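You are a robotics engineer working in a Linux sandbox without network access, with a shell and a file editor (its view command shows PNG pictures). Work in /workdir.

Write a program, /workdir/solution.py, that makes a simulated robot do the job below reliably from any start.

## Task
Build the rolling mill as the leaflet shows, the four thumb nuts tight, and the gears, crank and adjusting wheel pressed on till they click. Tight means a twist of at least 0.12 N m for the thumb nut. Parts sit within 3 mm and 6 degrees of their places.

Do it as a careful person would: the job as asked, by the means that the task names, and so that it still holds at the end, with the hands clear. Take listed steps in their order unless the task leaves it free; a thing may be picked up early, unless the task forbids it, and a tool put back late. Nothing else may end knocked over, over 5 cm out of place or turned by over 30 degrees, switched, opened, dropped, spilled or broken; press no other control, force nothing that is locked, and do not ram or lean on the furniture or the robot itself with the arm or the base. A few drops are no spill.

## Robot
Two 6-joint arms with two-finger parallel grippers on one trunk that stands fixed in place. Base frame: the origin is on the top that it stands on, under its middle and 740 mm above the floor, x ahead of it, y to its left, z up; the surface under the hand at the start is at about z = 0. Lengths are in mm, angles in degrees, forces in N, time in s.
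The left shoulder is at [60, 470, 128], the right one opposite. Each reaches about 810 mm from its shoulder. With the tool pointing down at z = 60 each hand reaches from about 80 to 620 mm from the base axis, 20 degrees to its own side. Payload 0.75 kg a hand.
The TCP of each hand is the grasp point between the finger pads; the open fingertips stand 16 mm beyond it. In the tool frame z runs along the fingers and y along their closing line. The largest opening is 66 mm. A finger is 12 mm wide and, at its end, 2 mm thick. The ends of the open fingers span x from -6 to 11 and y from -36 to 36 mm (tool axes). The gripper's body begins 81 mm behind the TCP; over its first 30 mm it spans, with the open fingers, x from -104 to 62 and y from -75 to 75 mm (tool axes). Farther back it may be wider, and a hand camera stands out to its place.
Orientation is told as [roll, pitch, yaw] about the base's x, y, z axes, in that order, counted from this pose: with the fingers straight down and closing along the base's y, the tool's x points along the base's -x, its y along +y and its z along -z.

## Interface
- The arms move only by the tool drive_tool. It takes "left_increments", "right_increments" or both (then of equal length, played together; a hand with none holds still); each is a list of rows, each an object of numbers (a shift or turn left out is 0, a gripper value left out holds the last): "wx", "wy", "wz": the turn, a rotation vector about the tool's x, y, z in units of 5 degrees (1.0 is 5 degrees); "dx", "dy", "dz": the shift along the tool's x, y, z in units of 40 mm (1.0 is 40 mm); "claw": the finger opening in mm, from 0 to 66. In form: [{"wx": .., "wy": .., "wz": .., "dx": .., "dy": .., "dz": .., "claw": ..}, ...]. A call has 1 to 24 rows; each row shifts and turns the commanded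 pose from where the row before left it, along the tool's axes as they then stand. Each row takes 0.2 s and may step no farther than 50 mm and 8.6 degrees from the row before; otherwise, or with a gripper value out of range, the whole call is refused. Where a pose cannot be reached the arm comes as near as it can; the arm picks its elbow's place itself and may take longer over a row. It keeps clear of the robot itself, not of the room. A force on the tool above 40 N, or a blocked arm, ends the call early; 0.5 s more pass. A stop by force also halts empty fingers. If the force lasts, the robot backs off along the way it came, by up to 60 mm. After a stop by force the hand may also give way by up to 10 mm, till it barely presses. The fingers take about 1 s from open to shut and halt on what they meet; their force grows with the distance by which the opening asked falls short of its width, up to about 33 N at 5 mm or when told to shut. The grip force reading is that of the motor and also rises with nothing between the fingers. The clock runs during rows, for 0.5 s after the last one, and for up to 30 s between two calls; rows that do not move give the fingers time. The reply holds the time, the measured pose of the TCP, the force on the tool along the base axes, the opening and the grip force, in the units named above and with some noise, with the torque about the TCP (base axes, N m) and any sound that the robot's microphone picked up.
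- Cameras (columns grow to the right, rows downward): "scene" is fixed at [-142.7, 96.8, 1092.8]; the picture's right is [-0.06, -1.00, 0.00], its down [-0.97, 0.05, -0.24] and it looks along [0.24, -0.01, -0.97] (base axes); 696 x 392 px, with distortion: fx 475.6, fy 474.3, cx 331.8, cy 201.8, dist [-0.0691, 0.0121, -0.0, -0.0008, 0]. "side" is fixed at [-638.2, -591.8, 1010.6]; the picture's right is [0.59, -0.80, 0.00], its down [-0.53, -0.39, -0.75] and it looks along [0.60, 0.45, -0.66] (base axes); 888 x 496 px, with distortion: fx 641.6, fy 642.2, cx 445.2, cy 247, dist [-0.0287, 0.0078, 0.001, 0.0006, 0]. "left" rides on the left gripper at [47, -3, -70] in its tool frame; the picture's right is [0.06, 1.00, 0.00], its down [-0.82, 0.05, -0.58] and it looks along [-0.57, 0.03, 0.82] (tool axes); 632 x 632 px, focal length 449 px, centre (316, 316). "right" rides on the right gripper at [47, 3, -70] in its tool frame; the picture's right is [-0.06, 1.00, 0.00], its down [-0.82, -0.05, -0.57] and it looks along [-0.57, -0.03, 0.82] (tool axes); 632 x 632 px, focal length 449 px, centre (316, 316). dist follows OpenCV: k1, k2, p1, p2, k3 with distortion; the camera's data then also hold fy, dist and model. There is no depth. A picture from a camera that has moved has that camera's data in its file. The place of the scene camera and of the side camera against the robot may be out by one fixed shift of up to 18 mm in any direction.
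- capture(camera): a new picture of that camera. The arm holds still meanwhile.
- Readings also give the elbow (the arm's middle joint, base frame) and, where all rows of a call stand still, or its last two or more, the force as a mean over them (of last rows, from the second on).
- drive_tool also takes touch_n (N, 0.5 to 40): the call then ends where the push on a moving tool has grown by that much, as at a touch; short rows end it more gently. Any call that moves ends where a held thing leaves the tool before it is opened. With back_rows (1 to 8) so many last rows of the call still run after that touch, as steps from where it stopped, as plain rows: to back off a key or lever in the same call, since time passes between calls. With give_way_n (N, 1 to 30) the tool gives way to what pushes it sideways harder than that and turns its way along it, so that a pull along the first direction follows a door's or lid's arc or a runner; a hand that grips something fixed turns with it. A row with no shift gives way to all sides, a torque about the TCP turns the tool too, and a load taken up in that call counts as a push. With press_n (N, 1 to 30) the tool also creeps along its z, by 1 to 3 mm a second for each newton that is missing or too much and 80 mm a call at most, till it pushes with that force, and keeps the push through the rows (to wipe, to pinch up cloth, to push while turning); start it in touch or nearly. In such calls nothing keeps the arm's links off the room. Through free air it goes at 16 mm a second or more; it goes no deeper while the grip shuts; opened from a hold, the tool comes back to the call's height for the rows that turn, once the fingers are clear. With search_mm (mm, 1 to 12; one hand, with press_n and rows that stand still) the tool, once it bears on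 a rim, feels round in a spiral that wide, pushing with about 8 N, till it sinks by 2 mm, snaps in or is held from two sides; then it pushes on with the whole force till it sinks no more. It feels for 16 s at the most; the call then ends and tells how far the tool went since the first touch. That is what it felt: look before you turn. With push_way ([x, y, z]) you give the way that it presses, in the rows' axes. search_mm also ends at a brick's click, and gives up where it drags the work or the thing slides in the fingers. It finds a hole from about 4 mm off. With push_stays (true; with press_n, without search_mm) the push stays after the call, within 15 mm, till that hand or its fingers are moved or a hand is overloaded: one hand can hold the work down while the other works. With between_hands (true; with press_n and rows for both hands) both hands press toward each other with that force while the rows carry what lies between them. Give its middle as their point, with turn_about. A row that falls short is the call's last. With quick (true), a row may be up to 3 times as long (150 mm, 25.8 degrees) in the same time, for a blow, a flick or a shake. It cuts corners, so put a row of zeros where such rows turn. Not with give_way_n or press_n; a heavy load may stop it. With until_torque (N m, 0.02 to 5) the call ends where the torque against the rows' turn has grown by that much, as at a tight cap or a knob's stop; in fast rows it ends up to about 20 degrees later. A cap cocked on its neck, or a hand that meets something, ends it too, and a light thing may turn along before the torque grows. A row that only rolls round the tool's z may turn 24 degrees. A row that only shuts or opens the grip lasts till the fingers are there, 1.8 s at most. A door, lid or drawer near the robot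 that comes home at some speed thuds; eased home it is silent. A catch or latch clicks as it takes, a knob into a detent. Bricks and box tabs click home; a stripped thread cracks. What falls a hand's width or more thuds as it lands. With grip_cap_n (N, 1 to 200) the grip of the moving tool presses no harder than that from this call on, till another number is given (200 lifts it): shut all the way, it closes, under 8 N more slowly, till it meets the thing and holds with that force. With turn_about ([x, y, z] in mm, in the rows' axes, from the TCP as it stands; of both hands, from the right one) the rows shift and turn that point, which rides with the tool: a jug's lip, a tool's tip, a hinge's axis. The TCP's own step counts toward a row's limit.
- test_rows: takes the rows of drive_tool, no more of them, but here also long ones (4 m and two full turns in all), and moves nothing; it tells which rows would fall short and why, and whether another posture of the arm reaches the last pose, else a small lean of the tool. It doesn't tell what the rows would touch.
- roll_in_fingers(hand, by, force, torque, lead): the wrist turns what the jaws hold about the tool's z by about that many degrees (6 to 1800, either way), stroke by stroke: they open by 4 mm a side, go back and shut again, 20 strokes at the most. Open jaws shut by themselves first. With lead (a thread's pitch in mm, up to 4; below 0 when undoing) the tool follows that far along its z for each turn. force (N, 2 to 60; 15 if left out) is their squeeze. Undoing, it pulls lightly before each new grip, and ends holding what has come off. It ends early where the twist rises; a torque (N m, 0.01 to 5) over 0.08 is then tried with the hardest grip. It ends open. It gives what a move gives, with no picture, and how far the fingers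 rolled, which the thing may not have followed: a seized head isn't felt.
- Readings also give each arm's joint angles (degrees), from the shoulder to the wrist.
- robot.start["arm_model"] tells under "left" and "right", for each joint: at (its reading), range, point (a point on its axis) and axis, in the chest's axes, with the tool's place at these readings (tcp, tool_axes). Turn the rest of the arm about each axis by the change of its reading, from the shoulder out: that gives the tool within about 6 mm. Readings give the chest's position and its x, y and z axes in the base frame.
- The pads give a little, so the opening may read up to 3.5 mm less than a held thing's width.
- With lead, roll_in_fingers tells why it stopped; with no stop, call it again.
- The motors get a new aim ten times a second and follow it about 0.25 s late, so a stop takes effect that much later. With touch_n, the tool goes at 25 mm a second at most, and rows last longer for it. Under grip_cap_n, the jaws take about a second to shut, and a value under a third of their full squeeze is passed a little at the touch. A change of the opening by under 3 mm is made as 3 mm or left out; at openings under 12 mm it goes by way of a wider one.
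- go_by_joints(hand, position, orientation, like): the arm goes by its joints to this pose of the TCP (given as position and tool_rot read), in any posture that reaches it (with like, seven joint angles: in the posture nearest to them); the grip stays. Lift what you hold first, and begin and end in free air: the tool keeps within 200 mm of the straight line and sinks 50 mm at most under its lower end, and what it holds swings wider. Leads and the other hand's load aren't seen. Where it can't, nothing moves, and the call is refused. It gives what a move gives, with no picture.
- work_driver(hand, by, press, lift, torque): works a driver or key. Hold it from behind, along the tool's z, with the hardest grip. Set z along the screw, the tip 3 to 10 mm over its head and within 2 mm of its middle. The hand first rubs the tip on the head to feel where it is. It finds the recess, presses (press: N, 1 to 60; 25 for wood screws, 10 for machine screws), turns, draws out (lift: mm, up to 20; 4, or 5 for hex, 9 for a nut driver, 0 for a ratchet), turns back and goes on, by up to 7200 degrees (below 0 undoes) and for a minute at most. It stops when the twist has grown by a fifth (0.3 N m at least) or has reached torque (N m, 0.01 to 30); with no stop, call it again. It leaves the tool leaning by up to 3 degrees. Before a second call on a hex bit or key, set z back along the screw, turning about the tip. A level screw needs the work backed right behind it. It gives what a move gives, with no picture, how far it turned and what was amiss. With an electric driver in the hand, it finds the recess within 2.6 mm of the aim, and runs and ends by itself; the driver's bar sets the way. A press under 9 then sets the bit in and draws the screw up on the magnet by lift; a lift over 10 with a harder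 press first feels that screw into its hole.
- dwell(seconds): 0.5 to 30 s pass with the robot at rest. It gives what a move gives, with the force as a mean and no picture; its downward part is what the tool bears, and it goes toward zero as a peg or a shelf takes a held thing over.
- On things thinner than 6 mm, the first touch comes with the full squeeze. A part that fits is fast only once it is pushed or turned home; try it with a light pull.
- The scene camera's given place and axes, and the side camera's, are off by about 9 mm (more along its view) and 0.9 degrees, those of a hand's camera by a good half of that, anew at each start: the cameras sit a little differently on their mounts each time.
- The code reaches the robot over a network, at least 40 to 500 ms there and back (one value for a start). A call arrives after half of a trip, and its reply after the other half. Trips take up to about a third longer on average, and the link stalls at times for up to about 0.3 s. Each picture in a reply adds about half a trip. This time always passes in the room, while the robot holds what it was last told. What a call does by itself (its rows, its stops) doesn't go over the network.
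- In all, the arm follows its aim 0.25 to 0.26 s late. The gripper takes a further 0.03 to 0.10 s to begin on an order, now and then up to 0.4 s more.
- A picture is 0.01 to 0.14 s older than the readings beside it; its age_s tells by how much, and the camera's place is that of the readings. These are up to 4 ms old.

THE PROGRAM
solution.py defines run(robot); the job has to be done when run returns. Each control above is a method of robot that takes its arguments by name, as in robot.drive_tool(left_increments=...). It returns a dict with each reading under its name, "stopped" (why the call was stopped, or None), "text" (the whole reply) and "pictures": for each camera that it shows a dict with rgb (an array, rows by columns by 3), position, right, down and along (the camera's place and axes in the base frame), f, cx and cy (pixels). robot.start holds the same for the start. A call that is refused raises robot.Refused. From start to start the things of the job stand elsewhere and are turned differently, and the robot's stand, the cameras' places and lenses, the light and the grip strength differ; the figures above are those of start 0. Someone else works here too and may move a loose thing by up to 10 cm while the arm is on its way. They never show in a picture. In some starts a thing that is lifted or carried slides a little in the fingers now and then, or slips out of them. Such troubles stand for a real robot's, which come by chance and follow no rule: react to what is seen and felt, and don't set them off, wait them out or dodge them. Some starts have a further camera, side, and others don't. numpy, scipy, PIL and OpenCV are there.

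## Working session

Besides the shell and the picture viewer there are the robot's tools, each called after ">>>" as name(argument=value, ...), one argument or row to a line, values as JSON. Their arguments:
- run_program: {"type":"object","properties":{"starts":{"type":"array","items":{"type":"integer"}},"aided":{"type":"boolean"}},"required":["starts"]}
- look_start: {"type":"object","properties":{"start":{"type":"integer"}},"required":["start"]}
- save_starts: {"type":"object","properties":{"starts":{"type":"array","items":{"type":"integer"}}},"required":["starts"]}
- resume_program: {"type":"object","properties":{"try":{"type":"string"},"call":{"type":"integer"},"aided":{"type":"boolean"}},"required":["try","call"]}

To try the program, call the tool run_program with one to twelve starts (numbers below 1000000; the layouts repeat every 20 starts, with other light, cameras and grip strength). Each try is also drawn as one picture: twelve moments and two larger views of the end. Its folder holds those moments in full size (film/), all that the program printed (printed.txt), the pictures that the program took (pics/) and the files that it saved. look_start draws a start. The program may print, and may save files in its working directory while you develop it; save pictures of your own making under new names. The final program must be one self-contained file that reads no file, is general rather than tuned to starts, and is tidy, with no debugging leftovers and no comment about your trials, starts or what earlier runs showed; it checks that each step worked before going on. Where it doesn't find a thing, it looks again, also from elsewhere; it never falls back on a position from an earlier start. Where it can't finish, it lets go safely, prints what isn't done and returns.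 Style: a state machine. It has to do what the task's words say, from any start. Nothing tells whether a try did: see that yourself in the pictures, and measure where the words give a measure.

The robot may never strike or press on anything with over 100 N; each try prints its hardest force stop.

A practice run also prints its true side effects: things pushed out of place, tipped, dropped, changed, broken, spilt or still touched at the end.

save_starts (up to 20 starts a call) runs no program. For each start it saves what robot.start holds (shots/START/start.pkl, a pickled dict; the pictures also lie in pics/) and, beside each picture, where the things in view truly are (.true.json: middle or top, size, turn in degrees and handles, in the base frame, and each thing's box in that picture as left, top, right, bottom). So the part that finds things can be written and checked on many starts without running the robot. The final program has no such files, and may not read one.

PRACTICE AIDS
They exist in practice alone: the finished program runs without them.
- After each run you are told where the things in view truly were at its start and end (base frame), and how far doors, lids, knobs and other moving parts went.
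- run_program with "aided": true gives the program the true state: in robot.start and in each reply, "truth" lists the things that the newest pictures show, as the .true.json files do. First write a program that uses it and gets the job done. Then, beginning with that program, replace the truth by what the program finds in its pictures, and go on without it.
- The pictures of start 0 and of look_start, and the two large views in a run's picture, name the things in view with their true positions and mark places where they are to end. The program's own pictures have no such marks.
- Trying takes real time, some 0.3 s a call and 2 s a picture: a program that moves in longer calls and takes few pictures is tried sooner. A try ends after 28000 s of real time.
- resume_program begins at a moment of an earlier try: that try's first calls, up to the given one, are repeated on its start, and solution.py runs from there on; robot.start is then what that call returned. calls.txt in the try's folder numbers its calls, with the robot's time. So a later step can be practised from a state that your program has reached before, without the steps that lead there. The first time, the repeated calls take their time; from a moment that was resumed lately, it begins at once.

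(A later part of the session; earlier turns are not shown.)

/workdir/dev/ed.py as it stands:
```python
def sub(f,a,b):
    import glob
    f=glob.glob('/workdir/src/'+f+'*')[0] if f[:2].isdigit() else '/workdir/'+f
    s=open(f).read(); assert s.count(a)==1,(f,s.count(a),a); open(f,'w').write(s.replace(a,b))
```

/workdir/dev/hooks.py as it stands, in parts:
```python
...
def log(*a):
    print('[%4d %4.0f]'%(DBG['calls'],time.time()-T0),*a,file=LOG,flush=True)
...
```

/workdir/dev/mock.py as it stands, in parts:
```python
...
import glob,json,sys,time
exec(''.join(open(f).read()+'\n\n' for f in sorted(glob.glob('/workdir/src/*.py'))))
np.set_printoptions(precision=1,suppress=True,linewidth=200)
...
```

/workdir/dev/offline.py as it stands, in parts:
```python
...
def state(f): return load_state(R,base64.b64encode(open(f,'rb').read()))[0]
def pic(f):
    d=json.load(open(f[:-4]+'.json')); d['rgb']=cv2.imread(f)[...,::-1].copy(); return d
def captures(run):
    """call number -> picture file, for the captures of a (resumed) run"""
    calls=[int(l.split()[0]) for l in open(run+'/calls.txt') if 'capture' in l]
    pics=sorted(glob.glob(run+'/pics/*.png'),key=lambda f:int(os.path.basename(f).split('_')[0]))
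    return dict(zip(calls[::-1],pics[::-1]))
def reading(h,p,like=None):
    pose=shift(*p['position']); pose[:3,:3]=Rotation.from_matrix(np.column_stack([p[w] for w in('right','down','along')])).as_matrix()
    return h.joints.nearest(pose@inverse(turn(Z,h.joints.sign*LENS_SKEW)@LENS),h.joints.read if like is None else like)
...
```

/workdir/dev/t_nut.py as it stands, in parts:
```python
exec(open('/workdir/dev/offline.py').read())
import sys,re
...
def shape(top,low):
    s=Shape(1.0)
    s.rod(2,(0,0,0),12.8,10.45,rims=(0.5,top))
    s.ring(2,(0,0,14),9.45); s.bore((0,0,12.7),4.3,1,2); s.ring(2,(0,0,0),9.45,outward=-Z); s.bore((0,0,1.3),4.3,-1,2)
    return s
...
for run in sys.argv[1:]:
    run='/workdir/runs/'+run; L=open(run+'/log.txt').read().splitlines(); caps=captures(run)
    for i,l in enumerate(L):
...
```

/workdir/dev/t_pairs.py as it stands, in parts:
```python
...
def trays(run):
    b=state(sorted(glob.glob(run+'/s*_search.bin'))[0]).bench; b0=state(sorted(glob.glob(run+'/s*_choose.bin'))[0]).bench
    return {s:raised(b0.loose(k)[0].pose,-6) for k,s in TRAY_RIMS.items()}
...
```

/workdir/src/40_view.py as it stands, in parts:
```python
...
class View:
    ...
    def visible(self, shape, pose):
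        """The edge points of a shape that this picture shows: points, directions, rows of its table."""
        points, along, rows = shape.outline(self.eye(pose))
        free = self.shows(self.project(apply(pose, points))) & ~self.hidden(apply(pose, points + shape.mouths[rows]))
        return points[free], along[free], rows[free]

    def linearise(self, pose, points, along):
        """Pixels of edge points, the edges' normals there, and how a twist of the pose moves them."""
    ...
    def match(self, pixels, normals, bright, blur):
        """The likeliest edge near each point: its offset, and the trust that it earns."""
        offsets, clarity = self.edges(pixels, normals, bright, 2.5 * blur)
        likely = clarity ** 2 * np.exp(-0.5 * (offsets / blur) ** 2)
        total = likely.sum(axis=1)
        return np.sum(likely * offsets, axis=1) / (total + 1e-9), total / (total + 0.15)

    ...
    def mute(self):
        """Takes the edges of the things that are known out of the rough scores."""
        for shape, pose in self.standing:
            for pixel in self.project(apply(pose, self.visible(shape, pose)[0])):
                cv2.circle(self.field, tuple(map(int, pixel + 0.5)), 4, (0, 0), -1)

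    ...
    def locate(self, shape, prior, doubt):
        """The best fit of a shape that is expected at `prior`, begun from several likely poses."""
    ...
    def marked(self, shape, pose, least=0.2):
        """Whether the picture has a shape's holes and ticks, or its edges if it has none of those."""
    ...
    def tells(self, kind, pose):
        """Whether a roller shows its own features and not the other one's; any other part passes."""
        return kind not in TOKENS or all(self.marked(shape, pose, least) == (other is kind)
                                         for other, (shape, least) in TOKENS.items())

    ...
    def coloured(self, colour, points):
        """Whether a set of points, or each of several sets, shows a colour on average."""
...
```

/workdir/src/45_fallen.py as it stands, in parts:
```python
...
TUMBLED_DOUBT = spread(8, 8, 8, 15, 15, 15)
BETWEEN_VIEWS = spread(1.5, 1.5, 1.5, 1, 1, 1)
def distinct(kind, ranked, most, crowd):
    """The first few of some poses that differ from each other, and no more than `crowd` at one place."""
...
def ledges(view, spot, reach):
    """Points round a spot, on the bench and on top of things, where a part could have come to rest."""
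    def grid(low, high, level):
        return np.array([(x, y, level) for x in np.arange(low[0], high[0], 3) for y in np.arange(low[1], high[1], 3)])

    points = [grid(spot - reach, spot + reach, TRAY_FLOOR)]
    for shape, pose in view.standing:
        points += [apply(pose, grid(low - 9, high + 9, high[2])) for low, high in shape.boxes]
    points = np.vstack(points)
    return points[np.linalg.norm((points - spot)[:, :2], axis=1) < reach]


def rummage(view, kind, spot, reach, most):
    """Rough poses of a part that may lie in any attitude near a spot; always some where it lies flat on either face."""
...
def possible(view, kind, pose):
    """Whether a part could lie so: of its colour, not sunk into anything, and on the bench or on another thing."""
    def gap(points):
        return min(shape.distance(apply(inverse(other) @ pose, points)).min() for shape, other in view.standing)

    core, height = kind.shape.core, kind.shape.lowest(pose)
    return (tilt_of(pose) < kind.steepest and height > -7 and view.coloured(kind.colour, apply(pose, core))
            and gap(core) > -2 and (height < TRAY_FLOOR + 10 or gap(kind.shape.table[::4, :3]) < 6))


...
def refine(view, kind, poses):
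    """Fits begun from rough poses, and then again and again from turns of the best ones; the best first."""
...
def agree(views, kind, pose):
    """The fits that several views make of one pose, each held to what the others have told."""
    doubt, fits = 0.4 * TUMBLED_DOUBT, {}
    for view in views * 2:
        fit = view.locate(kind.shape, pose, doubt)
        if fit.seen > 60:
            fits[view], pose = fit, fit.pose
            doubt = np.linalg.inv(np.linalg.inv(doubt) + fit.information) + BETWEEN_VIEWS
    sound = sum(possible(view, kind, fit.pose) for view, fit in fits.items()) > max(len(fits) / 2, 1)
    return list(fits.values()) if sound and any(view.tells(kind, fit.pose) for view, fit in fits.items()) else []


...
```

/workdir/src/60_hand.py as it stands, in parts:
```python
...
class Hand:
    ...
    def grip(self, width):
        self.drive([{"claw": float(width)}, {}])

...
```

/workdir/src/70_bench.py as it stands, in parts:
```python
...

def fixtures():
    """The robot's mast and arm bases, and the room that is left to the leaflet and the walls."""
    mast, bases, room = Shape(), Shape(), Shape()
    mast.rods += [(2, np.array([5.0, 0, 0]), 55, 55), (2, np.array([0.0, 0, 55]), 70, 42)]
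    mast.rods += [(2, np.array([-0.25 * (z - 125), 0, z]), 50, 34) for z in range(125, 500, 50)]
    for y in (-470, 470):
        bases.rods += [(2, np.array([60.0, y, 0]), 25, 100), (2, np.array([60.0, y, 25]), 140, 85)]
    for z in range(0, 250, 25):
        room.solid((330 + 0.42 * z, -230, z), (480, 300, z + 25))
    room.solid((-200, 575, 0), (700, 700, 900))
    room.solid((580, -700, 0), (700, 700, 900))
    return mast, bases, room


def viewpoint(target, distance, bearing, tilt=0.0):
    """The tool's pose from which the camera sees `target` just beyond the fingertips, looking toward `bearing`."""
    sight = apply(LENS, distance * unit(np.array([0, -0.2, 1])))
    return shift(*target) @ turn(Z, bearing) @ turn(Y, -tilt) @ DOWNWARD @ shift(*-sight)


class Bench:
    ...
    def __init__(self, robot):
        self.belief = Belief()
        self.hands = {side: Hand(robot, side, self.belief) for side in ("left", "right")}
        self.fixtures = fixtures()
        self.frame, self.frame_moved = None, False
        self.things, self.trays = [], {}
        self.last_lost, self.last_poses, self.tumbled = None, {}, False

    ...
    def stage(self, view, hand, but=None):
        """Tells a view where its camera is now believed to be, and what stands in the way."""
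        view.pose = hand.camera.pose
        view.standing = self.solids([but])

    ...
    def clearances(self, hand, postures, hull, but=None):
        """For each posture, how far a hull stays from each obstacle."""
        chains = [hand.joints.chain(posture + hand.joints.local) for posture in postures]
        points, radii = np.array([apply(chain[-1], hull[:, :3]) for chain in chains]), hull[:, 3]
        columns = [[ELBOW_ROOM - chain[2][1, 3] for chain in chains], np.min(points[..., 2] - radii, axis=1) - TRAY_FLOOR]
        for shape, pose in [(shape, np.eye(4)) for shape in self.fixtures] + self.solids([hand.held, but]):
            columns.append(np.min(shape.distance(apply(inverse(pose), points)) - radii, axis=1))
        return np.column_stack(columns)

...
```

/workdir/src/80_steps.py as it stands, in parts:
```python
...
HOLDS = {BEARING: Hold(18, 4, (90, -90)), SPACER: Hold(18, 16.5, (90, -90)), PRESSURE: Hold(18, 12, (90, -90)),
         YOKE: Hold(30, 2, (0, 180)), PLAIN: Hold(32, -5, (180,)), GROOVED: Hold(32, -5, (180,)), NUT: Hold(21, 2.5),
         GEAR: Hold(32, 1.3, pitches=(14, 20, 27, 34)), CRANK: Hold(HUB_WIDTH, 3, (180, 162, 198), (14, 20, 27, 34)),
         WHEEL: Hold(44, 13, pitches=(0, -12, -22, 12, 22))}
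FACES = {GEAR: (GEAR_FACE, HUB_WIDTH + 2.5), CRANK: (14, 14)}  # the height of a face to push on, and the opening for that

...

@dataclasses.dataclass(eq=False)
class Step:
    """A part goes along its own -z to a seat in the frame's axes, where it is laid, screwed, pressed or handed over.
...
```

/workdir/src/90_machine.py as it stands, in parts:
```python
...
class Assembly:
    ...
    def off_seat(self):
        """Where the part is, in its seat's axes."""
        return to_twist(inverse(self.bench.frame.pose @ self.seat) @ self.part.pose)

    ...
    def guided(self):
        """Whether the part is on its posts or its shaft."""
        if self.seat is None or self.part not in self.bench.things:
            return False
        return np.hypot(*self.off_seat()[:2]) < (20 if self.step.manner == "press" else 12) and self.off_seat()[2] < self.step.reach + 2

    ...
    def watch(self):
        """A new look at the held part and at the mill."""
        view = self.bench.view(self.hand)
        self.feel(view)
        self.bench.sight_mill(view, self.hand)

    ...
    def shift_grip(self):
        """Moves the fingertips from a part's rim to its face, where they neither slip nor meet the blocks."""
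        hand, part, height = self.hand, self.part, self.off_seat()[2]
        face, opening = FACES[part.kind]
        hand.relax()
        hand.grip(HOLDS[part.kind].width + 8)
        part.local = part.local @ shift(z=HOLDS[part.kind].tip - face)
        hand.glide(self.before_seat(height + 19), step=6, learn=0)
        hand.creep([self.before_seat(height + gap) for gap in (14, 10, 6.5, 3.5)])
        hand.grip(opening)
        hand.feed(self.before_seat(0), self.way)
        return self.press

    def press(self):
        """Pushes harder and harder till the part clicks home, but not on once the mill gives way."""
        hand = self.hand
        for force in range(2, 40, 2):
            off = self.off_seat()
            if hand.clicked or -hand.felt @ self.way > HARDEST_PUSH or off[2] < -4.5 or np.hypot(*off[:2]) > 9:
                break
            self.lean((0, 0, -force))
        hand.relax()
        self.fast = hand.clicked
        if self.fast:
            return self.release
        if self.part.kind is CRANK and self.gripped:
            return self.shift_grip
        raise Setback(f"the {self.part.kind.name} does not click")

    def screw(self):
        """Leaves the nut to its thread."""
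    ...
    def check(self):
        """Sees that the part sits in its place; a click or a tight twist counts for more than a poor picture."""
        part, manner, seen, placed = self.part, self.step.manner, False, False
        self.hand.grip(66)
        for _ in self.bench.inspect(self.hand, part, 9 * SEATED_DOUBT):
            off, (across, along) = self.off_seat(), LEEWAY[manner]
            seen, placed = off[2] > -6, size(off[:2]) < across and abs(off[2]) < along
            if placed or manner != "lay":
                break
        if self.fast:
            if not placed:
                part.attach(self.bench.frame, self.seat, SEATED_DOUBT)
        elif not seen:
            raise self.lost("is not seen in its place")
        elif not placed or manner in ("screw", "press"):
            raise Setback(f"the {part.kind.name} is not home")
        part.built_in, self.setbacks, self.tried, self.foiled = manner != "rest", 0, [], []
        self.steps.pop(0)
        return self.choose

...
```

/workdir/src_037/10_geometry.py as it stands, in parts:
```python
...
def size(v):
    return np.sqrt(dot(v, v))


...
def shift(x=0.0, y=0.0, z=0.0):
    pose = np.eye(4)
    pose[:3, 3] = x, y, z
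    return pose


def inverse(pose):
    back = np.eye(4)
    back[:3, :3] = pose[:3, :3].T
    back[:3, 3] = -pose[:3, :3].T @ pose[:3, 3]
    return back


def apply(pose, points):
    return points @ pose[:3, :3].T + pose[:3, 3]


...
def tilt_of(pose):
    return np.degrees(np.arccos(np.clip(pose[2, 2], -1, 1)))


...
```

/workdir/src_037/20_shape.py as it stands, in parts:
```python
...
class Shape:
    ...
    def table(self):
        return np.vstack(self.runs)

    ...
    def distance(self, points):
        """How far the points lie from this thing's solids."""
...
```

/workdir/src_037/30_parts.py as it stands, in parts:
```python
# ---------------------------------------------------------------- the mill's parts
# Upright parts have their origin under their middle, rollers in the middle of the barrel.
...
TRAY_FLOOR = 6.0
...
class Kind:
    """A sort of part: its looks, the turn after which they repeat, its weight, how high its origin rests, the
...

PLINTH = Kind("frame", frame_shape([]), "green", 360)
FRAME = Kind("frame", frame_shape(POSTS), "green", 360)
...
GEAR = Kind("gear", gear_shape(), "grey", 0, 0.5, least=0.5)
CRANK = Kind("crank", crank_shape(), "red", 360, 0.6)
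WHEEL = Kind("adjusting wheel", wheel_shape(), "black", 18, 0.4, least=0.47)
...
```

```bash
cd /workdir; OMP_NUM_THREADS=1 timeout 300 python3 /tmp/t4.py 2>&1 | cut -c1-600; nproc
```

```text
1253 0.7639068638137 274.2150182682444 [ 340.56 -450.27   13.73] 179.92987828651025 True True
{4: (32, 0.69), 5: (32, 0.78), 6: (32, 0.76), 7: (32, 0.72), 30: (12, 0.82), 31: (12, 0.86), 32: (12, 0.79), 33: (12, 0.79)}
[(0, array([ 340., -455.,   23.]), 45), (1, array([ 343., -446.,   23.]), 45), (3, array([ 334., -440.,   22.]), 90), (4, array([ 337., -452.,   23.]), 45), (5, array([ 349., -443.,   22.]), 90), (6, array([ 349., -443.,   22.]), 90), (7, array([ 328., -449.,   22.]), 90), (8, array([ 337., -461.,   22.]), 90), (10, array([ 334., -440.,   22.]), 90), (11, array([ 325., -449.,   22.]), 90), (12, array([ 352., -446.,   22.]), 90), (13, array([ 340., -461.,   22.]), 90), (14, array([ 325., -455.,   22.]), 90), (15, array([ 343., -461.,   22.]), 90), (16, array([ 337., -431.,   22.]), 90), (17, ar
[(np.float64(0.78), 107, array([ 340., -450.,   15.]), 160), (np.float64(0.77), 104, array([ 340., -450.,   14.]), 164), (np.float64(0.77), 104, array([ 341., -450.,   13.]), 176), (np.float64(0.77), 103, array([ 340., -450.,   14.]), 163)]
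1255 0.630586152183939 258.047179373894 [ 339.67 -447.9    13.48] 179.93001980800906 True True
{4: (32, 0.86), 5: (32, 0.81), 6: (32, 0.47), 7: (32, 0.85), 14: (22, 0.19), 15: (1, 0.0), 18: (21, 0.16), 19: (1, 0.0), 30: (12, 0.85), 31: (12, 0.75), 32: (12, 0.57), 33: (12, 0.77)}
[(32, array([ 331., -437.,   17.]), 135), (34, array([ 325., -428.,   22.]), 90), (41, array([ 328., -440.,   17.]), 135), (42, array([ 334., -428.,   22.]), 90), (43, array([ 349., -449.,   17.]), 135), (55, array([ 334., -449.,   23.]), 45), (56, array([ 346., -461.,   23.]), 45), (59, array([ 316., -431.,   17.]), 135), (60, array([ 331., -440.,   14.]), 0), (63, array([ 343., -449.,   14.]), 0), (65, array([ 334., -440.,   12.]), 180)]
[(np.float64(0.63), 70, array([ 322., -430.,   31.]), 173), (np.float64(0.62), 66, array([ 322., -429.,   31.]), 172), (np.float64(0.61), 63, array([ 322., -430.,   31.]), 172), (np.float64(0.58), 48, array([ 323., -431.,   30.]), 171)]
1261 0.6331213828059212 297.7349362126621 [ 340.99 -449.78   13.78] 179.7408707683615 True True
{4: (32, 0.54), 5: (32, 0.62), 6: (32, 0.4), 7: (32, 0.59), 30: (12, 0.86), 31: (12, 0.85), 32: (12, 0.82), 33: (12, 0.78)}
[(22, array([ 340., -446.,   23.]), 45), (23, array([ 331., -455.,   22.]), 90), (25, array([ 337., -449.,   23.]), 45), (34, array([ 334., -449.,   23.]), 45), (41, array([ 346., -437.,   22.]), 90), (42, array([ 328., -437.,   22.]), 90), (45, array([ 337., -452.,   17.]), 135), (46, array([ 334., -434.,   17.]), 135), (49, array([ 349., -443.,   22.]), 90), (53, array([ 331., -434.,   22.]), 90), (55, array([ 325., -437.,   22.]), 90), (57, array([ 325., -431.,   22.]), 90), (60, array([ 340., -446.,   14.]), 0), (61, array([ 331., -434.,   14.]), 0), (65, array([ 337., -437.,   12.]), 180)
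[(np.float64(0.67), 75, array([ 341., -450.,   12.]), 124), (np.float64(0.67), 72, array([ 341., -450.,   13.]), 124), (np.float64(0.66), 72, array([ 341., -450.,   12.]), 125), (np.float64(0.66), 71, array([ 341., -450.,   12.]), 125)]
2
```

```bash
cd /workdir; for r in runs/037_start* runs/035_start*; do echo $r $(awk '/== press crank/{f=1; printf "\n  P "} /== (release|recover)/{f=0} f&&/bear/{s=$0; gsub(/[\[\]]/," ",s); split(s,a," "); printf "%s:%.0f/%.1f ", a[4], sqrt(a[6]^2+a[7]^2), a[11]}' $r/log.txt); done; awk '$0~/^\[12(5|6|7)[0-9] /' runs/037_start106/log.txt | grep -v "sight" | cut -c1-200 | head -50
```

```text
runs/037_start100 P 2:10/2.1 4:13/2.0 6:15/1.2 0:11/1.1
runs/037_start101 P 2:12/2.4 4:14/2.4 6:17/2.3 8:19/1.0 0:11/0.7
runs/037_start103 P 2:13/2.2 0:12/2.2
runs/037_start104 P 2:5/3.2 4:6/3.2 6:11/3.0 8:15/2.8 10:15/2.0 0:1/1.9
runs/037_start105
runs/037_start106
runs/037_start107 P 2:7/3.5 4:12/3.4 6:16/3.3 8:18/2.4 0:3/2.3
runs/037_start108 P 2:12/0.3 4:15/0.2 6:18/-0.0 8:18/-0.4 10:18/-0.9 12:19/-2.7 14:18/-5.3 0:8/-5.8 P 2:8/1.0 4:16/0.9 6:16/0.7 8:21/0.6 10:23/0.2 12:21/-1.0 14:22/-2.3 16:28/-4.6 0:3/-4.7 P 2:12/1.3 4:16/1.3 6:19/1.3 8:21/0.1 0:9/-0.1
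runs/037_start110 P 2:4/2.6 4:6/2.4 6:9/2.3 8:10/2.3 10:15/2.1 12:17/1.1 0:2/1.0
runs/037_start112 P 2:11/2.1 4:13/2.1 6:16/2.0 8:16/1.4 0:6/1.4
runs/037_start115 P 2:10/2.6 4:16/2.5 6:19/2.4 8:20/1.7 0:11/1.5
runs/037_start118 P 2:16/2.3 4:19/2.1 6:19/0.9 0:12/0.4
runs/035_start82 P 2:21/2.8 0:13/2.7
runs/035_start85
runs/035_start86
runs/035_start87
runs/035_start89 P 2:11/1.2 4:12/0.4 0:9/0.3
runs/035_start90
runs/035_start91 P 2:8/2.4 4:13/2.3 6:18/2.4 8:19/1.3 0:4/1.3
runs/035_start93 P 2:9/0.7 4:16/0.5 6:17/-2.4 0:12/-2.6
runs/035_start94 P 2:11/3.1 4:13/3.1 6:16/3.0 8:17/2.0 0:6/1.9
runs/035_start96 P 2:10/1.2 4:16/1.2 6:21/1.0 8:23/-0.2 0:9/-0.5
runs/035_start97 P 2:8/1.5 4:10/1.5 6:10/0.6 0:7/0.5
runs/035_start99 P 2:11/1.6 4:18/0.5 0:7/0.3
[1250 4688]    grip 43.0 -> 43.0 0.0 
[1250 4688]   forget gear [ 322.55 -437.39   17.21]
[1251 4689] == search gear 
[1252 4694]    travel r [ 328.63 -430.86  197.36] off [-2.1   2.65  0.37 -0.22 -0.16 -0.66] q [ 16.  -4. 104.  -9. 101. -32.]
[1253 4701]   examine gear at [ 249. -358.   12.] tilt 106 head -50
[1254 4708]    travel r [ 217.82 -328.07  110.64] off [-0.5   2.23 -1.14 -0.54  0.18 -0.05] q [ 48. -23. 136.  -7.  69.  95.]
[1256 4720]    travel r [ 211.29 -381.01  110.64] off [ 0.33  0.2  -0.67 -0.1  -0.23  0.32] q [ 29. -38. 146.   2.  66.  -1.]
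[1258 4733]    travel r [ 260.73 -401.02  110.64] off [-1.72  0.88  0.59 -0.49 -0.27  0.37] q [ 10. -23. 136.  11.  69. -99.]
[1259 4747]    hyp m-409 0.17/181 0.22/380 0.11/352 0.11/400 at [ 259. -354.   16.] tilt 140 head -95
[1259 4747]    hyp m-1024 0.15/430 0.15/580 0.09/682 0.11/779 at [ 255. -358.   20.] tilt 22 head 86
[1259 4747]   EXAMINED gear refused
[1260 4756]    travel r [ 262.31 -321.38  197.36] off [ 1.3  -2.53  0.26  0.44  0.85 -0.37] q [ 44.  -8. 108. -10. 101. -32.]
[1261 4766]   examine gear at [ 305. -271.   12.] tilt 80 head 105
[1262 4774]    travel r [ 271.16 -245.38  110.97] off [ 1.07  0.99  0.14 -0.32  0.53  0.04] q [ 51.  -5. 119.  -6.  67.  90.]
[1264 4785]    travel r [ 272.44 -298.71  110.97] off [-0.17 -0.64  0.19  0.04 -0.35  0.66] q [ 38. -17. 131.   2.  59.  -1.]
[1266 4796]    travel r [ 324.28 -311.27  110.97] off [-2.13  1.86  0.43 -0.27 -0.55 -0.09] q [ 25.  -5. 120.  11.  67. -94.]
[1267 4813]    hyp m57 0.47/261 0.49/642 0.51/643 0.08/384 at [ 297. -260.   24.] tilt 116 head -7
[1267 4813]    hyp m-260 0.48/356 0.33/445 0.30/453 0.15/523 at [ 300. -261.   16.] tilt 77 head -96
[1267 4813]    hyp m-275 0.48/357 0.30/437 0.33/451 0.15/522 at [ 292. -263.   18.] tilt 79 head 104
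[1267 4813]   EXAMINED gear refused
[1267 4813]   examine gear at [ 302. -228.   28.] tilt 71 head 20
[1269 4825]    travel r [ 264.83 -206.21  127.29] off [-2.74  1.48 -0.37  0.04 -0.87 -0.4 ] q [ 56.  -2. 112.  -8.  71.  88.]
[1271 4837]    travel r [ 271.69 -259.1   127.29] off [ 0.48  2.36 -1.15 -0.36 -0.34  0.38] q [ 44. -13. 124.   2.  62.  -1.]
[1273 4849]    travel r [ 324.56 -266.16  127.29] off [ 0.22  0.04  2.47 -0.51 -0.45  0.13] q [ 31.  -1. 112.  11.  71. -92.]
[1274 4868]    hyp m-348 0.24/247 0.13/379 0.22/362 0.23/320 at [ 301. -223.    8.] tilt 165 head 175
[1274 4868]    hyp m-980 0.20/490 0.13/740 0.20/723 0.10/602 at [ 291. -228.   18.] tilt 19 head -6
[1274 4868]   EXAMINED gear refused
[1274 4868]   examine gear at [ 303. -253.   12.] tilt 73 head 95
[1276 4887]    travel r [ 267.67 -229.35  111.36] off [-1.45  0.89 -0.99 -0.42 -0.83 -0.18] q [ 53.  -4. 117.  -8.  67.  90.]
[1278 4900]    travel r [ 271.44 -282.56  111.36] off [-1.03  0.59 -0.   -0.42 -0.21  0.06] q [ 40. -15. 129.   2.  59.  -2.]
```

```bash
cd /workdir; cat > /tmp/e2.py <<'EOF'
exec(open('/workdir/dev/ed.py').read())
sub('90','''        if self.part.kind is CRANK and self.gripped:
            return self.shift_grip
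''','''        if self.part.kind is CRANK and self.gripped:
            self.watch()
            if abs(self.off_seat()[5]) < 3:
                return self.shift_grip
''')
sub('90','''        part.local = part.local @ shift(z=HOLDS[part.kind].tip - face)
''','''        slid = (inverse(part.local) - self.grip.pose)[2, 3]
        part.local = part.local @ shift(z=HOLDS[part.kind].tip + slid - face)
''')
sub('80','CRANK: (14, 14)}','CRANK: (14, 15)}')
sub('45','''    return list(fits.values()) if sound and any(view.tells(kind, fit.pose) for view, fit in fits.items()) else []
''','''    told = any(view.tells(kind, fit.pose) and (kind not in (GEAR, WHEEL) or view.marked(kind.shape, fit.pose))
               for view, fit in fits.items())
    return list(fits.values()) if sound and told else []
''')
EOF
python3 /tmp/e2.py; for r in runs/03[3-7]_start*; do grep -B4 "EXAMINED \(gear\|adjusting wheel\) admitted" $r/log.txt | grep "hyp\|EXAMINED" | awk -v r=$r 'BEGIN{f=0} /hyp/&&!f{print r, $0; f=1} /EXAMINED/{f=0}' | cut -c1-200; done; cat dev/t_stray.py | head -50
```

```text
runs/033_start66 [ 154  786]    hyp m1058 0.77/616 0.71/696 0.71/696 0.70/695 at [ 180. -219.   11.] tilt 0 head 13 TRUE off [ 2. -1. -2.] tilt 0
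runs/033_start78 [ 229 1066]    hyp m1434 0.70/907 0.75/1071 0.74/1078 0.75/1076 at [ 174. -146.    6.] tilt 0 head -62
runs/035_start93 [1160 3698]    hyp m881 0.73/525 0.69/671 0.67/658 0.69/671 at [ 128. -158.   11.] tilt 0 head 143
runs/037_start106 [1185 4382]    hyp m971 0.79/535 0.68/696 0.67/688 0.70/701 at [ 151. -172.   11.] tilt 0 head -146
runs/037_start106 [1226 4624]    hyp m127 0.72/229 0.65/122 0.48/370 0.50/389 at [212. -64.   7.] tilt 163 head 30
runs/037_start106 [1300 5090]    hyp m329 0.55/435 0.49/562 0.61/517 at [340.  27.  13.] tilt 110 head 55
runs/037_start106 [1317 5165]    hyp m383 0.54/452 0.61/498 0.56/572 at [341. 129.  11.] tilt 108 head -68
runs/037_start106 [1348 5358]    hyp m281 0.25/369 0.62/551 0.57/669 at [333. 142.  11.] tilt 67 head -88
runs/037_start106 [1373 5482]    hyp m468 0.36/293 0.67/652 0.68/634 at [340. 193.  14.] tilt 114 head -28
runs/037_start106 [1415 5697]    hyp m392 0.64/390 0.63/464 0.58/443 at [346.  88.   8.] tilt 110 head -93
runs/037_start106 [1448 5907]    hyp m363 0.59/336 0.61/551 0.55/504 at [344.  46.  15.] tilt 110 head -91
runs/037_start106 [1471 6029]    hyp m380 0.52/310 0.63/504 0.66/443 at [347.  95.  11.] tilt 109 head 26
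exec(open('/workdir/dev/landings.py').read().rsplit("if __name__",1)[0])
ATT=[turn(Y,a) for a in (0,45,90,135,180)]+[turn(X,a) for a in (-90,90)]
PATCH=np.array([(0,0,10)]+[(7*np.cos(a),7*np.sin(a),10) for a in range(6)])
def grid(low,high,z):
    return np.array([(x,y,z) for x in np.arange(low[0],high[0],3) for y in np.arange(low[1],high[1],3)])
def ledges(b,spot,r=150):
    spots=[grid(spot-r,spot+r,TRAY_FLOOR)]
    for t in b.things:
        spots+=[apply(t.pose,grid(lo-9,hi+9,hi[2])) for lo,hi in t.kind.shape.boxes]
    spots=np.vstack(spots); spots=spots[np.linalg.norm((spots-spot)[:,:2],axis=1)<r]
    return spots[np.all([s.distance(spots)>5 for s in b.fixtures],axis=0)]
def distinct(kind,ranked,most,crowd=99):
    out=[];mids=np.zeros((0,3))
    for p in ranked:
        mid=apply(p,kind.shape.middle); gaps=np.linalg.norm(mids-mid,axis=1)
        near=[q for q,g in zip(out,gaps) if g<6]
        if (gaps<15).sum()<crowd and not any(p[:3,2]@q[:3,2]>.94 and (kind.period<180 or abs(p[:3,0]@q[:3,0])>.94) for q in near):
            out.append(p); mids=np.vstack([mids,mid])
            if len(out)==most: break
    return out
def mute(v):
    for shape,pose in v.standing:
        for u in v.project(apply(pose,v.visible(shape,pose)[0])): cv2.circle(v.field,tuple(map(int,u+.5)),4,(0,0),-1)
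def seeds(v,kind,spots,most=60):
    shape=kind.shape
    spots=spots[v.coloured(kind.colour,spots[:,None]+PATCH)]; spots=spots[~v.hidden(spots+10*Z)]
    tiles=np.unique(spots[:,:2]//100,axis=0,return_inverse=True)[1].ravel(); found=[]
    st=[shape.grounded(turn(Z,a)@t) for t in ATT for a in range(0,360,10)]
    scores=np.zeros((len(st),len(spots)))
    for k in set(tiles):
        here=tiles==k; mid=spots[here].mean(0); steps=spots[here]-mid
        for i,s in enumerate(st):
            pose=shift(*mid)@s; e=shape.outline(v.eye(pose))
            scores[i,here]=v.scan(shape,pose,e,np.hstack([steps@pose[:3,:3],0*steps]),70)*len(e[2])**.3
    order=np.argsort(-scores,axis=None)[:6000]
    ranked=(shift(*spots[j])@st[i] for i,j in zip(*np.unravel_index(order,scores.shape)))
    return distinct(kind,ranked,most,5),(len(spots),len(set(tiles)))
LOOSE=spread(8,8,8,15,15,15); C=.42
def merit(f): return f.seen*(f.score-C) if f.seen>60 else -50
def about(kind,pose,twist):
    return pose@shift(*kind.shape.middle)@from_twist(twist)@shift(*-kind.shape.middle)
def ok(v,kind,f):
    core=apply(f.pose,kind.shape.core)
    return f.seen>60 and -7<kind.shape.lowest(f.pose) and v.coloured(kind.colour,core) and all(s.distance(apply(inverse(p),core)).min()>-2 for s,p in v.standing)
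def refine(v,kind,poses):
    fits=[]; k=0
    for rnd in range(4):
        for p in poses:
            f=v.fit(kind.shape,p,LOOSE,blurs=(4,3,2.5,2,1.5,1,1,.8))
            if ok(v,kind,f): fits.append(f)
```

```bash
cd /workdir; cat > /tmp/t5.py <<'EOF'
exec(open('/workdir/dev/offline.py').read())
import re,sys
flush_view=lambda:None; log=lambda *a:None
def replay(run,call,kind=GEAR):
    run='/workdir/runs/'+run; caps=captures(run); L=open(run+'/log.txt').read().splitlines()
    num=lambda l:int(l[1:5]) if l[:1]=='[' and l[1:5].strip().isdigit() else -1
    sts=[f for f in sorted(glob.glob(run+'/s*_search.bin')) if int(os.path.basename(f)[1:5])<call]
    m=state(sts[-1]); DBG['m']=m; b=m.bench
    trav=[(num(l),l.split()[l.split().index('travel')+1],np.array(l.split('q [')[1].strip(']').split(),float)) for l in L if ' travel ' in l]
    ex=[l for l in L if ' examine ' in l and num(l)<call][-1]; n0=num(ex)
    hyp=[l for l in L if ' hyp ' in l and num(l)==call][0]; at=np.array(hyp.split('at [')[1].split(']')[0].split(),float)
    views=[]
    for n in [c for c in sorted(caps) if n0<c<=call]:
        _,s,q=[t for t in trav if t[0]<n][-1]; h=b.hands['left' if s=='l' else 'right']
        p=pic(caps[n]); v=h.view(p,reading(h,p,q)); b.stage(v,h); v.mute(); views.append(v)
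    poses=[]
    for v in views:
        fits=refine(v,kind,poses+rummage(v,kind,at,24,15)); poses+=distinct(kind,[f.pose for f in fits],3,3)
    DBG['agreed']=[]
    out=[]
    for p in poses:
        doubt,fits,pose=0.4*TUMBLED_DOUBT,{},p
        for v in views*2:
            f=v.locate(kind.shape,pose,doubt)
            if f.seen>60: fits[v],pose=f,f.pose; doubt=np.linalg.inv(np.linalg.inv(doubt)+f.information)+BETWEEN_VIEWS
        if fits: out.append((sum(f.merit for f in fits.values()),fits))
    out.sort(key=lambda e:-e[0])
    def mk(v,f):
        P,A,rows=v.visible(kind.shape,f.pose); br=kind.shape.table[rows,13]; t=br!=0
        if t.sum()<10: return '-'
        px,nn,_,_=v.linearise(f.pose,P[t],A[t]); return '%.2f'%v.match(px,nn,br[t],1.5)[1].mean()
    print(run[-12:],call,at)
    for mer,fits in out[:3]:
        f=list(fits.values())[-1]; print('   m%.0f'%mer,['%.2f/%s'%(f.score,mk(v,f)) for v,f in fits.items()],apply(f.pose,7*Z).round(),round(tilt_of(f.pose)),flush=True)
for c in map(int,sys.argv[1:]): replay('037_start106',c)
EOF
(OMP_NUM_THREADS=1 timeout 400 python3 /tmp/t5.py 1185 1226 1300 1317 > /tmp/o1.txt 2>&1 &); OMP_NUM_THREADS=1 timeout 400 python3 /tmp/t5.py 1348 1373 1415 1448 1471 > /tmp/o2.txt 2>&1; sleep 3; cat /tmp/o1.txt /tmp/o2.txt
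```

```text
037_start106 1185 [ 151. -172.   11.]
   m702 ['0.68/0.86', '0.67/0.86', '0.70/0.86'] [ 151. -172.   10.] 0
   m697 ['0.68/0.86', '0.67/0.86', '0.70/0.86'] [ 151. -172.   10.] 0
   m695 ['0.68/0.86', '0.67/0.86', '0.69/0.86'] [ 151. -172.   10.] 0
037_start106 1226 [212. -64.   7.]
   m60 ['0.68/0.87', '0.50/0.85', '0.48/0.86'] [211. -64.   7.] 163
   m54 ['0.68/0.87', '0.48/0.85', '0.49/0.86'] [211. -64.   7.] 163
   m47 ['0.48/0.85', '0.49/0.86', '0.68/0.87'] [212. -64.   8.] 162
037_start106 1300 [340.  27.  13.]
   m397 ['0.57/0.38', '0.78/0.80'] [331.  43.  16.] 65
   m355 ['0.59/0.42', '0.74/0.78'] [329.  51.  21.] 64
   m287 ['0.49/0.33', '0.78/0.80'] [330.  35.  20.] 66
037_start106 1348 [333. 142.  11.]
   m419 ['0.69/0.80', '0.62/0.49'] [331. 114.  15.] 67
   m417 ['0.68/0.80', '0.62/0.50'] [331. 119.  16.] 67
   m412 ['0.68/0.82', '0.61/0.47'] [331. 128.  17.] 67
037_start106 1373 [340. 193.  14.]
   m496 ['0.67/0.54', '0.67/0.43'] [341. 182.  11.] 115
   m493 ['0.66/0.56', '0.67/0.43'] [341. 182.  12.] 115
   m493 ['0.67/0.58', '0.67/0.45'] [340. 184.  13.] 115
037_start106 1415 [346.  88.   8.]
   m363 ['0.67/0.80', '0.60/0.40'] [329.  97.  28.] 64
   m359 ['0.67/0.80', '0.59/0.40'] [330.  97.  27.] 63
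   m357 ['0.67/0.79', '0.60/0.42'] [329.  93.  27.] 63
037_start106 1448 [344.  46.  15.]
   m350 ['0.61/0.34', '0.61/0.41'] [342.  48.  19.] 115
   m299 ['0.65/0.81', '0.53/0.38'] [335.  30.  17.] 64
   m294 ['0.59/0.33', '0.56/0.64'] [340.  48.  21.] 111
037_start106 1471 [347.  95.  11.]
   m325 ['0.58/0.39', '0.64/0.53'] [342.  92.  23.] 109
   m308 ['0.63/0.35', '0.61/0.68'] [347.  53.   8.] 105
   m288 ['0.55/0.22', '0.61/0.33'] [349. 105.   4.] 109
```

```bash
cd /workdir; grep -n "fixtures" dev/mock.py dev/t_flip.py dev/hooks.py src/*.py | cut -c1-160; cat > /tmp/e3.py <<'EOF'
exec(open('/workdir/dev/ed.py').read())
sub('45','''    told = any(view.tells(kind, fit.pose) and (kind not in (GEAR, WHEEL) or view.marked(kind.shape, fit.pose))
               for view, fit in fits.items())
    return list(fits.values()) if sound and told else []
''','''    return list(fits.values()) if sound and any(view.tells(kind, fit.pose) for view, fit in fits.items()) else []
''')
s=open('/workdir/src/70_bench.py').read()
a=s.index('def fixtures():'); b=s.index('def viewpoint(')
fx=s[a:b]; open('/workdir/src/70_bench.py','w').write(s[:a]+s[b:])
sub('30','@dataclasses.dataclass(eq=False)\nclass Kind:',fx+'@dataclasses.dataclass(eq=False)\nclass Kind:')
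sub('30',"# ---------------------------------------------------------------- the mill's parts","# ---------------------------------------------------------------- the mill's parts and their surroundings")
sub('30','PLINTH = Kind(','MAST, ARM_BASES, ROOM = fixtures()\nPLINTH = Kind(')
sub('70','        self.fixtures = fixtures()\n','')
sub('70','for shape in self.fixtures]','for shape in (MAST, ARM_BASES, ROOM)]')
sub('45','''    return points[np.linalg.norm((points - spot)[:, :2], axis=1) < reach]''','''    return points[(size((points - spot)[:, :2]) < reach) & (ROOM.distance(points) > 6)]''')
sub('45','''    return (tilt_of(pose) < kind.steepest and height > -7 and view.coloured(kind.colour, apply(pose, core))
            and gap(core) > -2 and (height < TRAY_FLOOR + 10 or gap(kind.shape.table[::4, :3]) < 6))''','''    return (tilt_of(pose) < kind.steepest and height > -7 and view.coloured(kind.colour, apply(pose, core))
            and gap(core) > -2 and ROOM.distance(apply(pose, core)).mean() > 6
            and (height < TRAY_FLOOR + 10 or gap(kind.shape.table[::4, :3]) < 6))''')
import re,glob
for f in glob.glob('/workdir/src/*.py'):
    s=open(f).read(); t=s.replace('np.hypot(*self.off_seat()[:2])','size(self.off_seat()[:2])').replace('np.hypot(*off[:2])','size(off[:2])')
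    if t!=s: open(f,'w').write(t)
EOF
python3 /tmp/e3.py; cat src/20_shape.py | sed -n 85,149p; cat dev/mock.py
```

```text
dev/hooks.py:112:        f=io.BytesIO(); P(f).dump({k:v for k,v in vars(objs[len(blobs)]).items() if k not in('fixtures',)}); blobs.append(f.getvalue())
src/70_bench.py:21:def fixtures():
src/70_bench.py:47:        self.fixtures = fixtures()
src/70_bench.py:147:        for shape, pose in [(shape, np.eye(4)) for shape in self.fixtures] + self.solids([hand.held, but]):
    def mouths(self):
        """The way from each edge point of a hole out to the surface."""
        return np.abs(self.table[:, 13:14]) * self.table[:, 6:9]

    def middle(self):
        return self.table[:, :3].mean(axis=0)

    def radius(self):
        return np.max(size(self.table[:, :3] - self.middle) + self.table[:, 9]) + 2

    def lowest(self, pose):
        """The height of the thing's lowest point."""
        points, along, radius = self.table[:, 0:3], self.table[:, 3:6], self.table[:, 9]
        return np.min(apply(pose, points)[:, 2] - radius * size(cross(along, pose[2, :3])))

    def grounded(self, pose):
        """A pose turned as this one, but with the thing lying on the origin."""
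        return shift(*-apply(pose, self.middle)[:2], -self.lowest(pose)) @ pose

    def outline(self, eye):
        """The edge points that `eye` could see: points, directions, and their rows of the table."""
        points, along, outward = self.table[:, 0:3], self.table[:, 3:6], self.table[:, 6:9]
        radius, side = self.table[:, 9:10], self.table[:, 10:11]
        sight = eye - points
        sight -= along * dot(sight, along)[:, None]
        sine = np.minimum(radius / np.maximum(size(sight)[:, None], 1e-6), 1)
        sight = unit(sight)
        across = cross(along, sight)
        lean = dot(across, outward)[:, None]
        across = across * np.where(side, side, np.sign(lean)) * np.sqrt(1 - sine ** 2) + sight * sine
        grazed = (side != 0) | (np.abs(lean) > 0.707)
        points = points + radius * np.where(grazed, across, outward)
        rows = np.flatnonzero(grazed[:, 0] | (dot(sight, outward) >= 0))
        rows = rows[~self.hides(points[rows] + self.mouths[rows], eye)]
        return points[rows], along[rows], rows

    def hides(self, points, eye):
        """Which of the points this thing's solids keep from `eye`."""
        first = 0.5 / size(eye - points)
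        points, way = points.T.copy(), (eye - points + 1e-7).T.copy()
        hidden = np.zeros(len(first), bool)
        for low, high in self.boxes:
            a, b = (low[:, None] - points) / way, (high[:, None] - points) / way
            hidden |= np.maximum(np.minimum(a, b).max(0), first) < np.minimum(np.maximum(a, b).min(0), 1)
        for axis, start, length, radius in self.rods:
            u, v = (axis + 1) % 3, (axis + 2) % 3
            du, dv, square = points[u] - start[u], points[v] - start[v], way[u] ** 2 + way[v] ** 2
            middle = -(du * way[u] + dv * way[v]) / square
            half = np.sqrt(np.maximum(middle ** 2 - (du ** 2 + dv ** 2 - (radius - 0.25) ** 2) / square, 0))
            a = (start[axis] + 0.25 - points[axis]) / way[axis]
            b = a + (length - 0.5) / way[axis]
            hidden |= (np.maximum(np.maximum(middle - half, np.minimum(a, b)), first)
                       < np.minimum(np.minimum(middle + half, np.maximum(a, b)), 1))
        return hidden

    def distance(self, points):
        """How far the points lie from this thing's solids."""
        points = np.moveaxis(points, -1, 0).copy()
        gaps = [[np.maximum(a - p, p - b) for p, a, b in zip(points, low, high)] for low, high in self.boxes]
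        for axis, start, length, radius in self.rods:
            along, u, v = (points[(axis + k) % 3] - start[(axis + k) % 3] for k in range(3))
            gaps.append([np.abs(along - length / 2) - length / 2, np.sqrt(u * u + v * v) - radius])
        return np.min([np.sqrt(np.sum(np.maximum(gap, 0) ** 2, axis=0)) + np.minimum(np.max(gap, axis=0), 0) for gap in gaps], axis=0)
"""dry run on a kinematic mock: reach, clearance and code errors on all layouts"""
import glob,json,sys,time
exec(''.join(open(f).read()+'\n\n' for f in sorted(glob.glob('/workdir/src/*.py'))))
np.set_printoptions(precision=1,suppress=True,linewidth=200)
import pickle
DBG={'last':{'t':0,'left_wrist_force':0,'right_wrist_force':0}}
def log(*a): pass
NAMES={k.name:k for k in STOCK}
def layout(n):
    seen={}
    for f in sorted(glob.glob(f'/workdir/shots/{n}/pics/*.true.json')):
        for t in json.load(open(f))['things']: seen[(t['name'],tuple(t['centre']))]=t
    out=[]; gears=[]
    for t in seen.values():
        x,y,_=t['centre']
        if t['name']=='mill frame': out.append((FRAME,shift(x,y,0)@turn(Z,t['yaw'])))
        else:
            k=NAMES[t['name']]; yaw=t['yaw']
            if k in(PLAIN,GROOVED): yaw=(yaw%90)-180 if (yaw%90)>45 else (yaw%90)-90; T=shift(x,y,22)@turn(Z,yaw)@shift(-15 if k is PLAIN else -6)
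            else: T=shift(x,y,6)@turn(Z,yaw)
            out.append((k,T))
            if k is GEAR: gears.append(T)
    g=max(gears,key=lambda T:T[1,3]); ref=inverse(shift(154.1,-167.4,6)@turn(Z,-96.5))
    out+=[(CRANK,g@ref@shift(91.1,-174.5,6)@turn(Z,-96.5)),(WHEEL,g@ref@shift(134.5,-304.3,6))]
    return out
class Robot:
    Refused=type('Refused',(Exception,),{})
    def __init__(s,n): s.start=pickle.load(open(f'/workdir/shots/{n}/start.pkl','rb')); s.n=0
    def reply(s,text=''):
        s.n+=1; r={'stopped':None,'text':text+'heard: click'}
        for side,h in s.m.bench.hands.items():
            q=h.wanted; T=h.joints.place(q)
            r[side+'_joint angles']=np.insert(q,2,0); r[side+'_position']=T[:3,3]; r[side+'_tool_rot']=Rotation.from_matrix((T@DOWNWARD)[:3,:3]).as_euler('xyz',degrees=True)
            r[side+'_wrist_force']=r[side+'_wrist_torque']=[0,0,0]; r[side+'_grip_width']=s.w.get(side,66)
        return r
    w={}
    def drive_tool(s,**k):
        for side in('left','right'):
            for row in k.get(side+'_increments',[]):
                if 'claw' in row: s.w[side]=row['claw'] or HOLDS[s.m.part.kind].width
        return s.reply()
    def dwell(s,**k): return s.reply()
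    def go_by_joints(s,**k): return s.reply()
    def roll_in_fingers(s,**k): return s.reply('the twist rose tight')
Bench.view=lambda s,h,shot=None:None
Hand.photo=lambda s:(None,None)
Bench.sight=lambda s,*a,**k:True
old_route=Bench.route
def route(s,hand,goal,claw=None):
    p=old_route(s,hand,goal,claw)
    if p is None: NOTES.append('NOROUTE %s'%M.state); return p
    c=s.clearances(hand,p,hand.hull()); e=s.clearances(hand,[hand.wanted,p[-1]],hand.hull()).min(0)
    short=np.minimum(e-1,MARGIN)-c.min(0)
    if c.min()<7: NOTES.append('route %s %s col%d gap %.0f (ends %.0f)'%(M.state,M.step.kind.name[:6] if M.steps else '',c.min(0).argmin(),c.min(),e[c.min(0).argmin()]))
    return p
Bench.route=route
if __name__=='__main__':
  verbose='-v' in sys.argv
  for n in [int(a) for a in sys.argv[1:] if a!='-v'] or range(20):
    r=Robot(n); M=r.m=Assembly(r); b=M.bench; NOTES=[]; t0=time.time(); M.state='park'
    for k,T in layout(n): b.things.append(Thing(b.belief,k)); b.things[-1].local=T
    b.frame=[t for t in b.things if t.kind is FRAME][0]
    for h in b.hands.values(): b.park(h)
    M.hand=b.hands['left']; st=M.choose; minq3=180
    while st:
        M.state=st.__name__; h=M.hand; minq3=min(minq3,h.wanted[2])
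        if M.state in('grasp','release','screw'):
            c=b.clearances(h,[h.wanted],h.hull(HOLDS[M.part.kind].width+(14 if M.state=='grasp' else 10))[:len(BODY)+36],M.part)[0]
            c[1]+=6
            if verbose: print(' ',M.state,M.step.kind.name,h.side,'q',h.wanted.round(0),'gap %.1f col %d'%(c.min(),c.argmin()),'body %.0f'%b.clearances(h,[h.wanted],BODY)[0].min())
            elif c.min()<(-2.5 if M.state=='release' else 2) or c[2:5].min()<7: NOTES.append('%s %s gap %.1f col%d'%(M.state,M.step.kind.name[:6],c.min(),c.argmin()))
        if M.state=='grasp' and M.part.kind in(GEAR,CRANK,WHEEL): NOTES.append('%s%.0f'%(M.part.kind.name[0],np.degrees(np.arccos(-M.grip.pose[2,2]))))
        if M.state=='insert' and M.step.manner=='press' and M.part.kind is not WHEEL: NOTES.append('q45 %.0f %.0f'%tuple(h.wanted[3:5]))
        if M.state=='insert' and M.part.kind.period==180: NOTES.append('y%.0f'%abs(heading(M.seat)))
        if M.state=='stroke':
            sw=tuple(map(int,M.sweep(h)))
            if sw!=(-160,160) or h.rolled>-100: NOTES.append('sweep %s from %.0f'%(sw,h.rolled))
            M.part.local=M.seat; M.fast=True; st=M.release
        if M.state=='insert' and M.step.manner=='screw': h.glide(M.before_seat(7)); st=M.screw
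        try: st=st()
        except Setback as e: NOTES.append('SETBACK %s %s %s'%(M.state,M.step.kind.name,e)); break
    print(n,b.frame.pose[:2,3],'%.0f'%heading(b.frame.pose),'calls',r.n,'q3 %.0f'%minq3,'%.0fs'%(time.time()-t0),NOTES,flush=True)
```

```bash
cd /workdir; awk '$0~/^\[12(2[6-9]|3|4|5[01])/' runs/037_start106/log.txt | grep -v "sight . \(frame\|thumb\|yoke\|bottom\|spacer\|pressure\|plain\|grooved\)" | cut -c1-220 | head -60; cat dev/t_flip.py
```

```text
[1226 4611]    sight r gear True 0.46  640 [ 0.44 -0.19  0.34 -0.04 -0.    0.01] 
[1226 4624]    hyp m127 0.72/229 0.65/122 0.48/370 0.50/389 at [212. -64.   7.] tilt 163 head 30
[1226 4624]    hyp m-46 0.70/237 0.35/133 0.37/364 0.28/396 at [222. -64.  10.] tilt 127 head 148
[1226 4624]    hyp m-162 0.31/128 0.39/174 0.13/441 at [212. -53.  55.] tilt 117 head 29
[1226 4624]   EXAMINED gear admitted
[1226 4624] == choose gear inhand [ 0.17 -0.02 -0.09  0.35  0.05  0.15] off seat [ 16.87 -20.84  62.43 -43.5   29.03  -3.35]
[1226 4626]   PICK gear righting w 32 lean 41 cam 0.65 risk 0 awk 395 rest tilt 110
[1226 4626] == reach gear 
[1228 4642]    travel r [216.77 -75.26  87.59] off [ 3.07 -0.3   0.1   0.03  0.95  0.53] q [ 51.  10. 115.  55.  51.  76.]
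[1229 4643]    sight r gear True 0.51  358 [-0.74 -1.59  1.29 -0.09  0.14  0.13] alt 0.50
[1230 4644]    grip 41 -> 41.0 0.1 
[1232 4647]    creep r 1 off [-0.4 -0.3 -0.5 -0.1  0.1  0.1]
[1233 4648]    sight r gear True 0.46  565 [ 0.02 -0.28 -0.35 -0.42 -0.22 -0.18] alt 0.45
[1237 4652]    creep r 4 off [ 0.9  0.3 -1.   0.1  0.1  0. ]
[1237 4652] == grasp gear 
[1238 4657]    grip 0 -> 31.0 28.9 
[1240 4663]    sight r gear True 0.42  477 [-0.33  0.25  0.13 -3.74  0.76 -0.43] alt 0.44
[1240 4663] == set_upright gear inhand [ 0.34 -0.27 -0.27 -0.39 -3.73 -0.78]
[1240 4665] == put_down gear inhand [ 0.  0. -0.  0.  0.  0.]
[1241 4675]    travel r [ 319.34 -435.93   63.21] off [-7.3   5.8  -1.65 -1.19 -1.28 -1.  ] q [ 33. -20. 159. -77.  38. 117.]
[1243 4678]    creep r 2 off [-1.2 -1.   0.3  0.1 -0.6  0.2]
[1244 4680]      feed lag [-0.2 -0.1  0.2  0.  -0.3 -0.1] dq [-0.1 -0.2  0.2 -0.5 -0.3  0.3] F [0.8, -0.5, 2.1]
[1245 4681]      feed lag [ 0.4  0.6  0.2 -0.  -0.2 -0.3] dq [-0.2 -0.1  0.3 -0.8 -0.3  0.8] F [0.6, 0.4, 2.3]
[1246 4683]      feed lag [ 0.2  1.1 -0.4 -0.   0.1 -0.4] dq [-0.2  0.3  0.1 -0.9 -0.2  1.2] F [0.7, 0.3, 2.8]
[1247 4684]      feed lag [-0.6  1.5 -0.1 -0.1  0.  -0.1] dq [ 0.1  0.5 -0.  -0.4  0.   0.8] F [0.8, 0.8, 1.8]
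[1248 4685]      feed lag [-1.5  2.1  0.2 -0.3 -0.3 -0.1] dq [ 0.   0.5  0.  -0.8 -0.4  1. ] F [0.5, 0.5, 1.7]
[1249 4687]    bear 0 F [ 1.   1.1 -1.9] 
[1250 4688]    grip 43.0 -> 43.0 0.0 
[1250 4688]   forget gear [ 322.55 -437.39   17.21]
[1251 4689] == search gear 
import sys
src=open('/workdir/dev/mock.py').read().rsplit("if __name__",1)[0]; exec(src)
for n in map(int,sys.argv[1:]):
  for first in (9,11):
    r=Robot(n); M=r.m=Assembly(r); b=M.bench; NOTES=[]; M.state='park'
    for k,T in layout(n): b.things.append(Thing(b.belief,k)); b.things[-1].local=T
    b.frame=[t for t in b.things if t.kind is FRAME][0]
    for h in b.hands.values(): b.park(h)
    M.steps=M.steps[first:]; M.hand=h=b.hands[M.step.side]
    p=b.loose(NUT)[0]
    for q in b.loose(NUT)[1:]: b.things.remove(q)
    M.part=p; h.held=p; M.grip=Grip(HOLDS[NUT].grips()[0],21); p.attach(h.tool,inverse(M.grip.pose),BETWEEN_VIEWS); M.origin=np.eye(4)
    M.carry(); M.turn_over()
    for k in range(4):
        t0=time.time(); M.set_upright(); T=M.origin@inverse(p.local)
        print(n,h.side,'place',M.origin[:3,3],'tilt %.0f'%tilt_of(M.origin),'lean %.0f'%(180-tilt_of(T)),'q',h.posture(T),'%.1fs'%(time.time()-t0))
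        h.held=None; p.attach(None,shift(*M.origin[:2,3])@toppled(NUT,M.origin),BETWEEN_VIEWS); print('   lies tilt %.0f'%tilt_of(p.pose))
        M.part,M.grip=M.best_pick(h); print('   pick righting',M.grip.righting,'w',M.grip.width,'lean %.0f'%(180-tilt_of(p.pose@M.grip.pose)))
        M.tried.append(p.pose@M.grip.pose)
        if not M.grip.righting: break
        h.held=p; p.attach(h.tool,inverse(M.grip.pose),BETWEEN_VIEWS)
```

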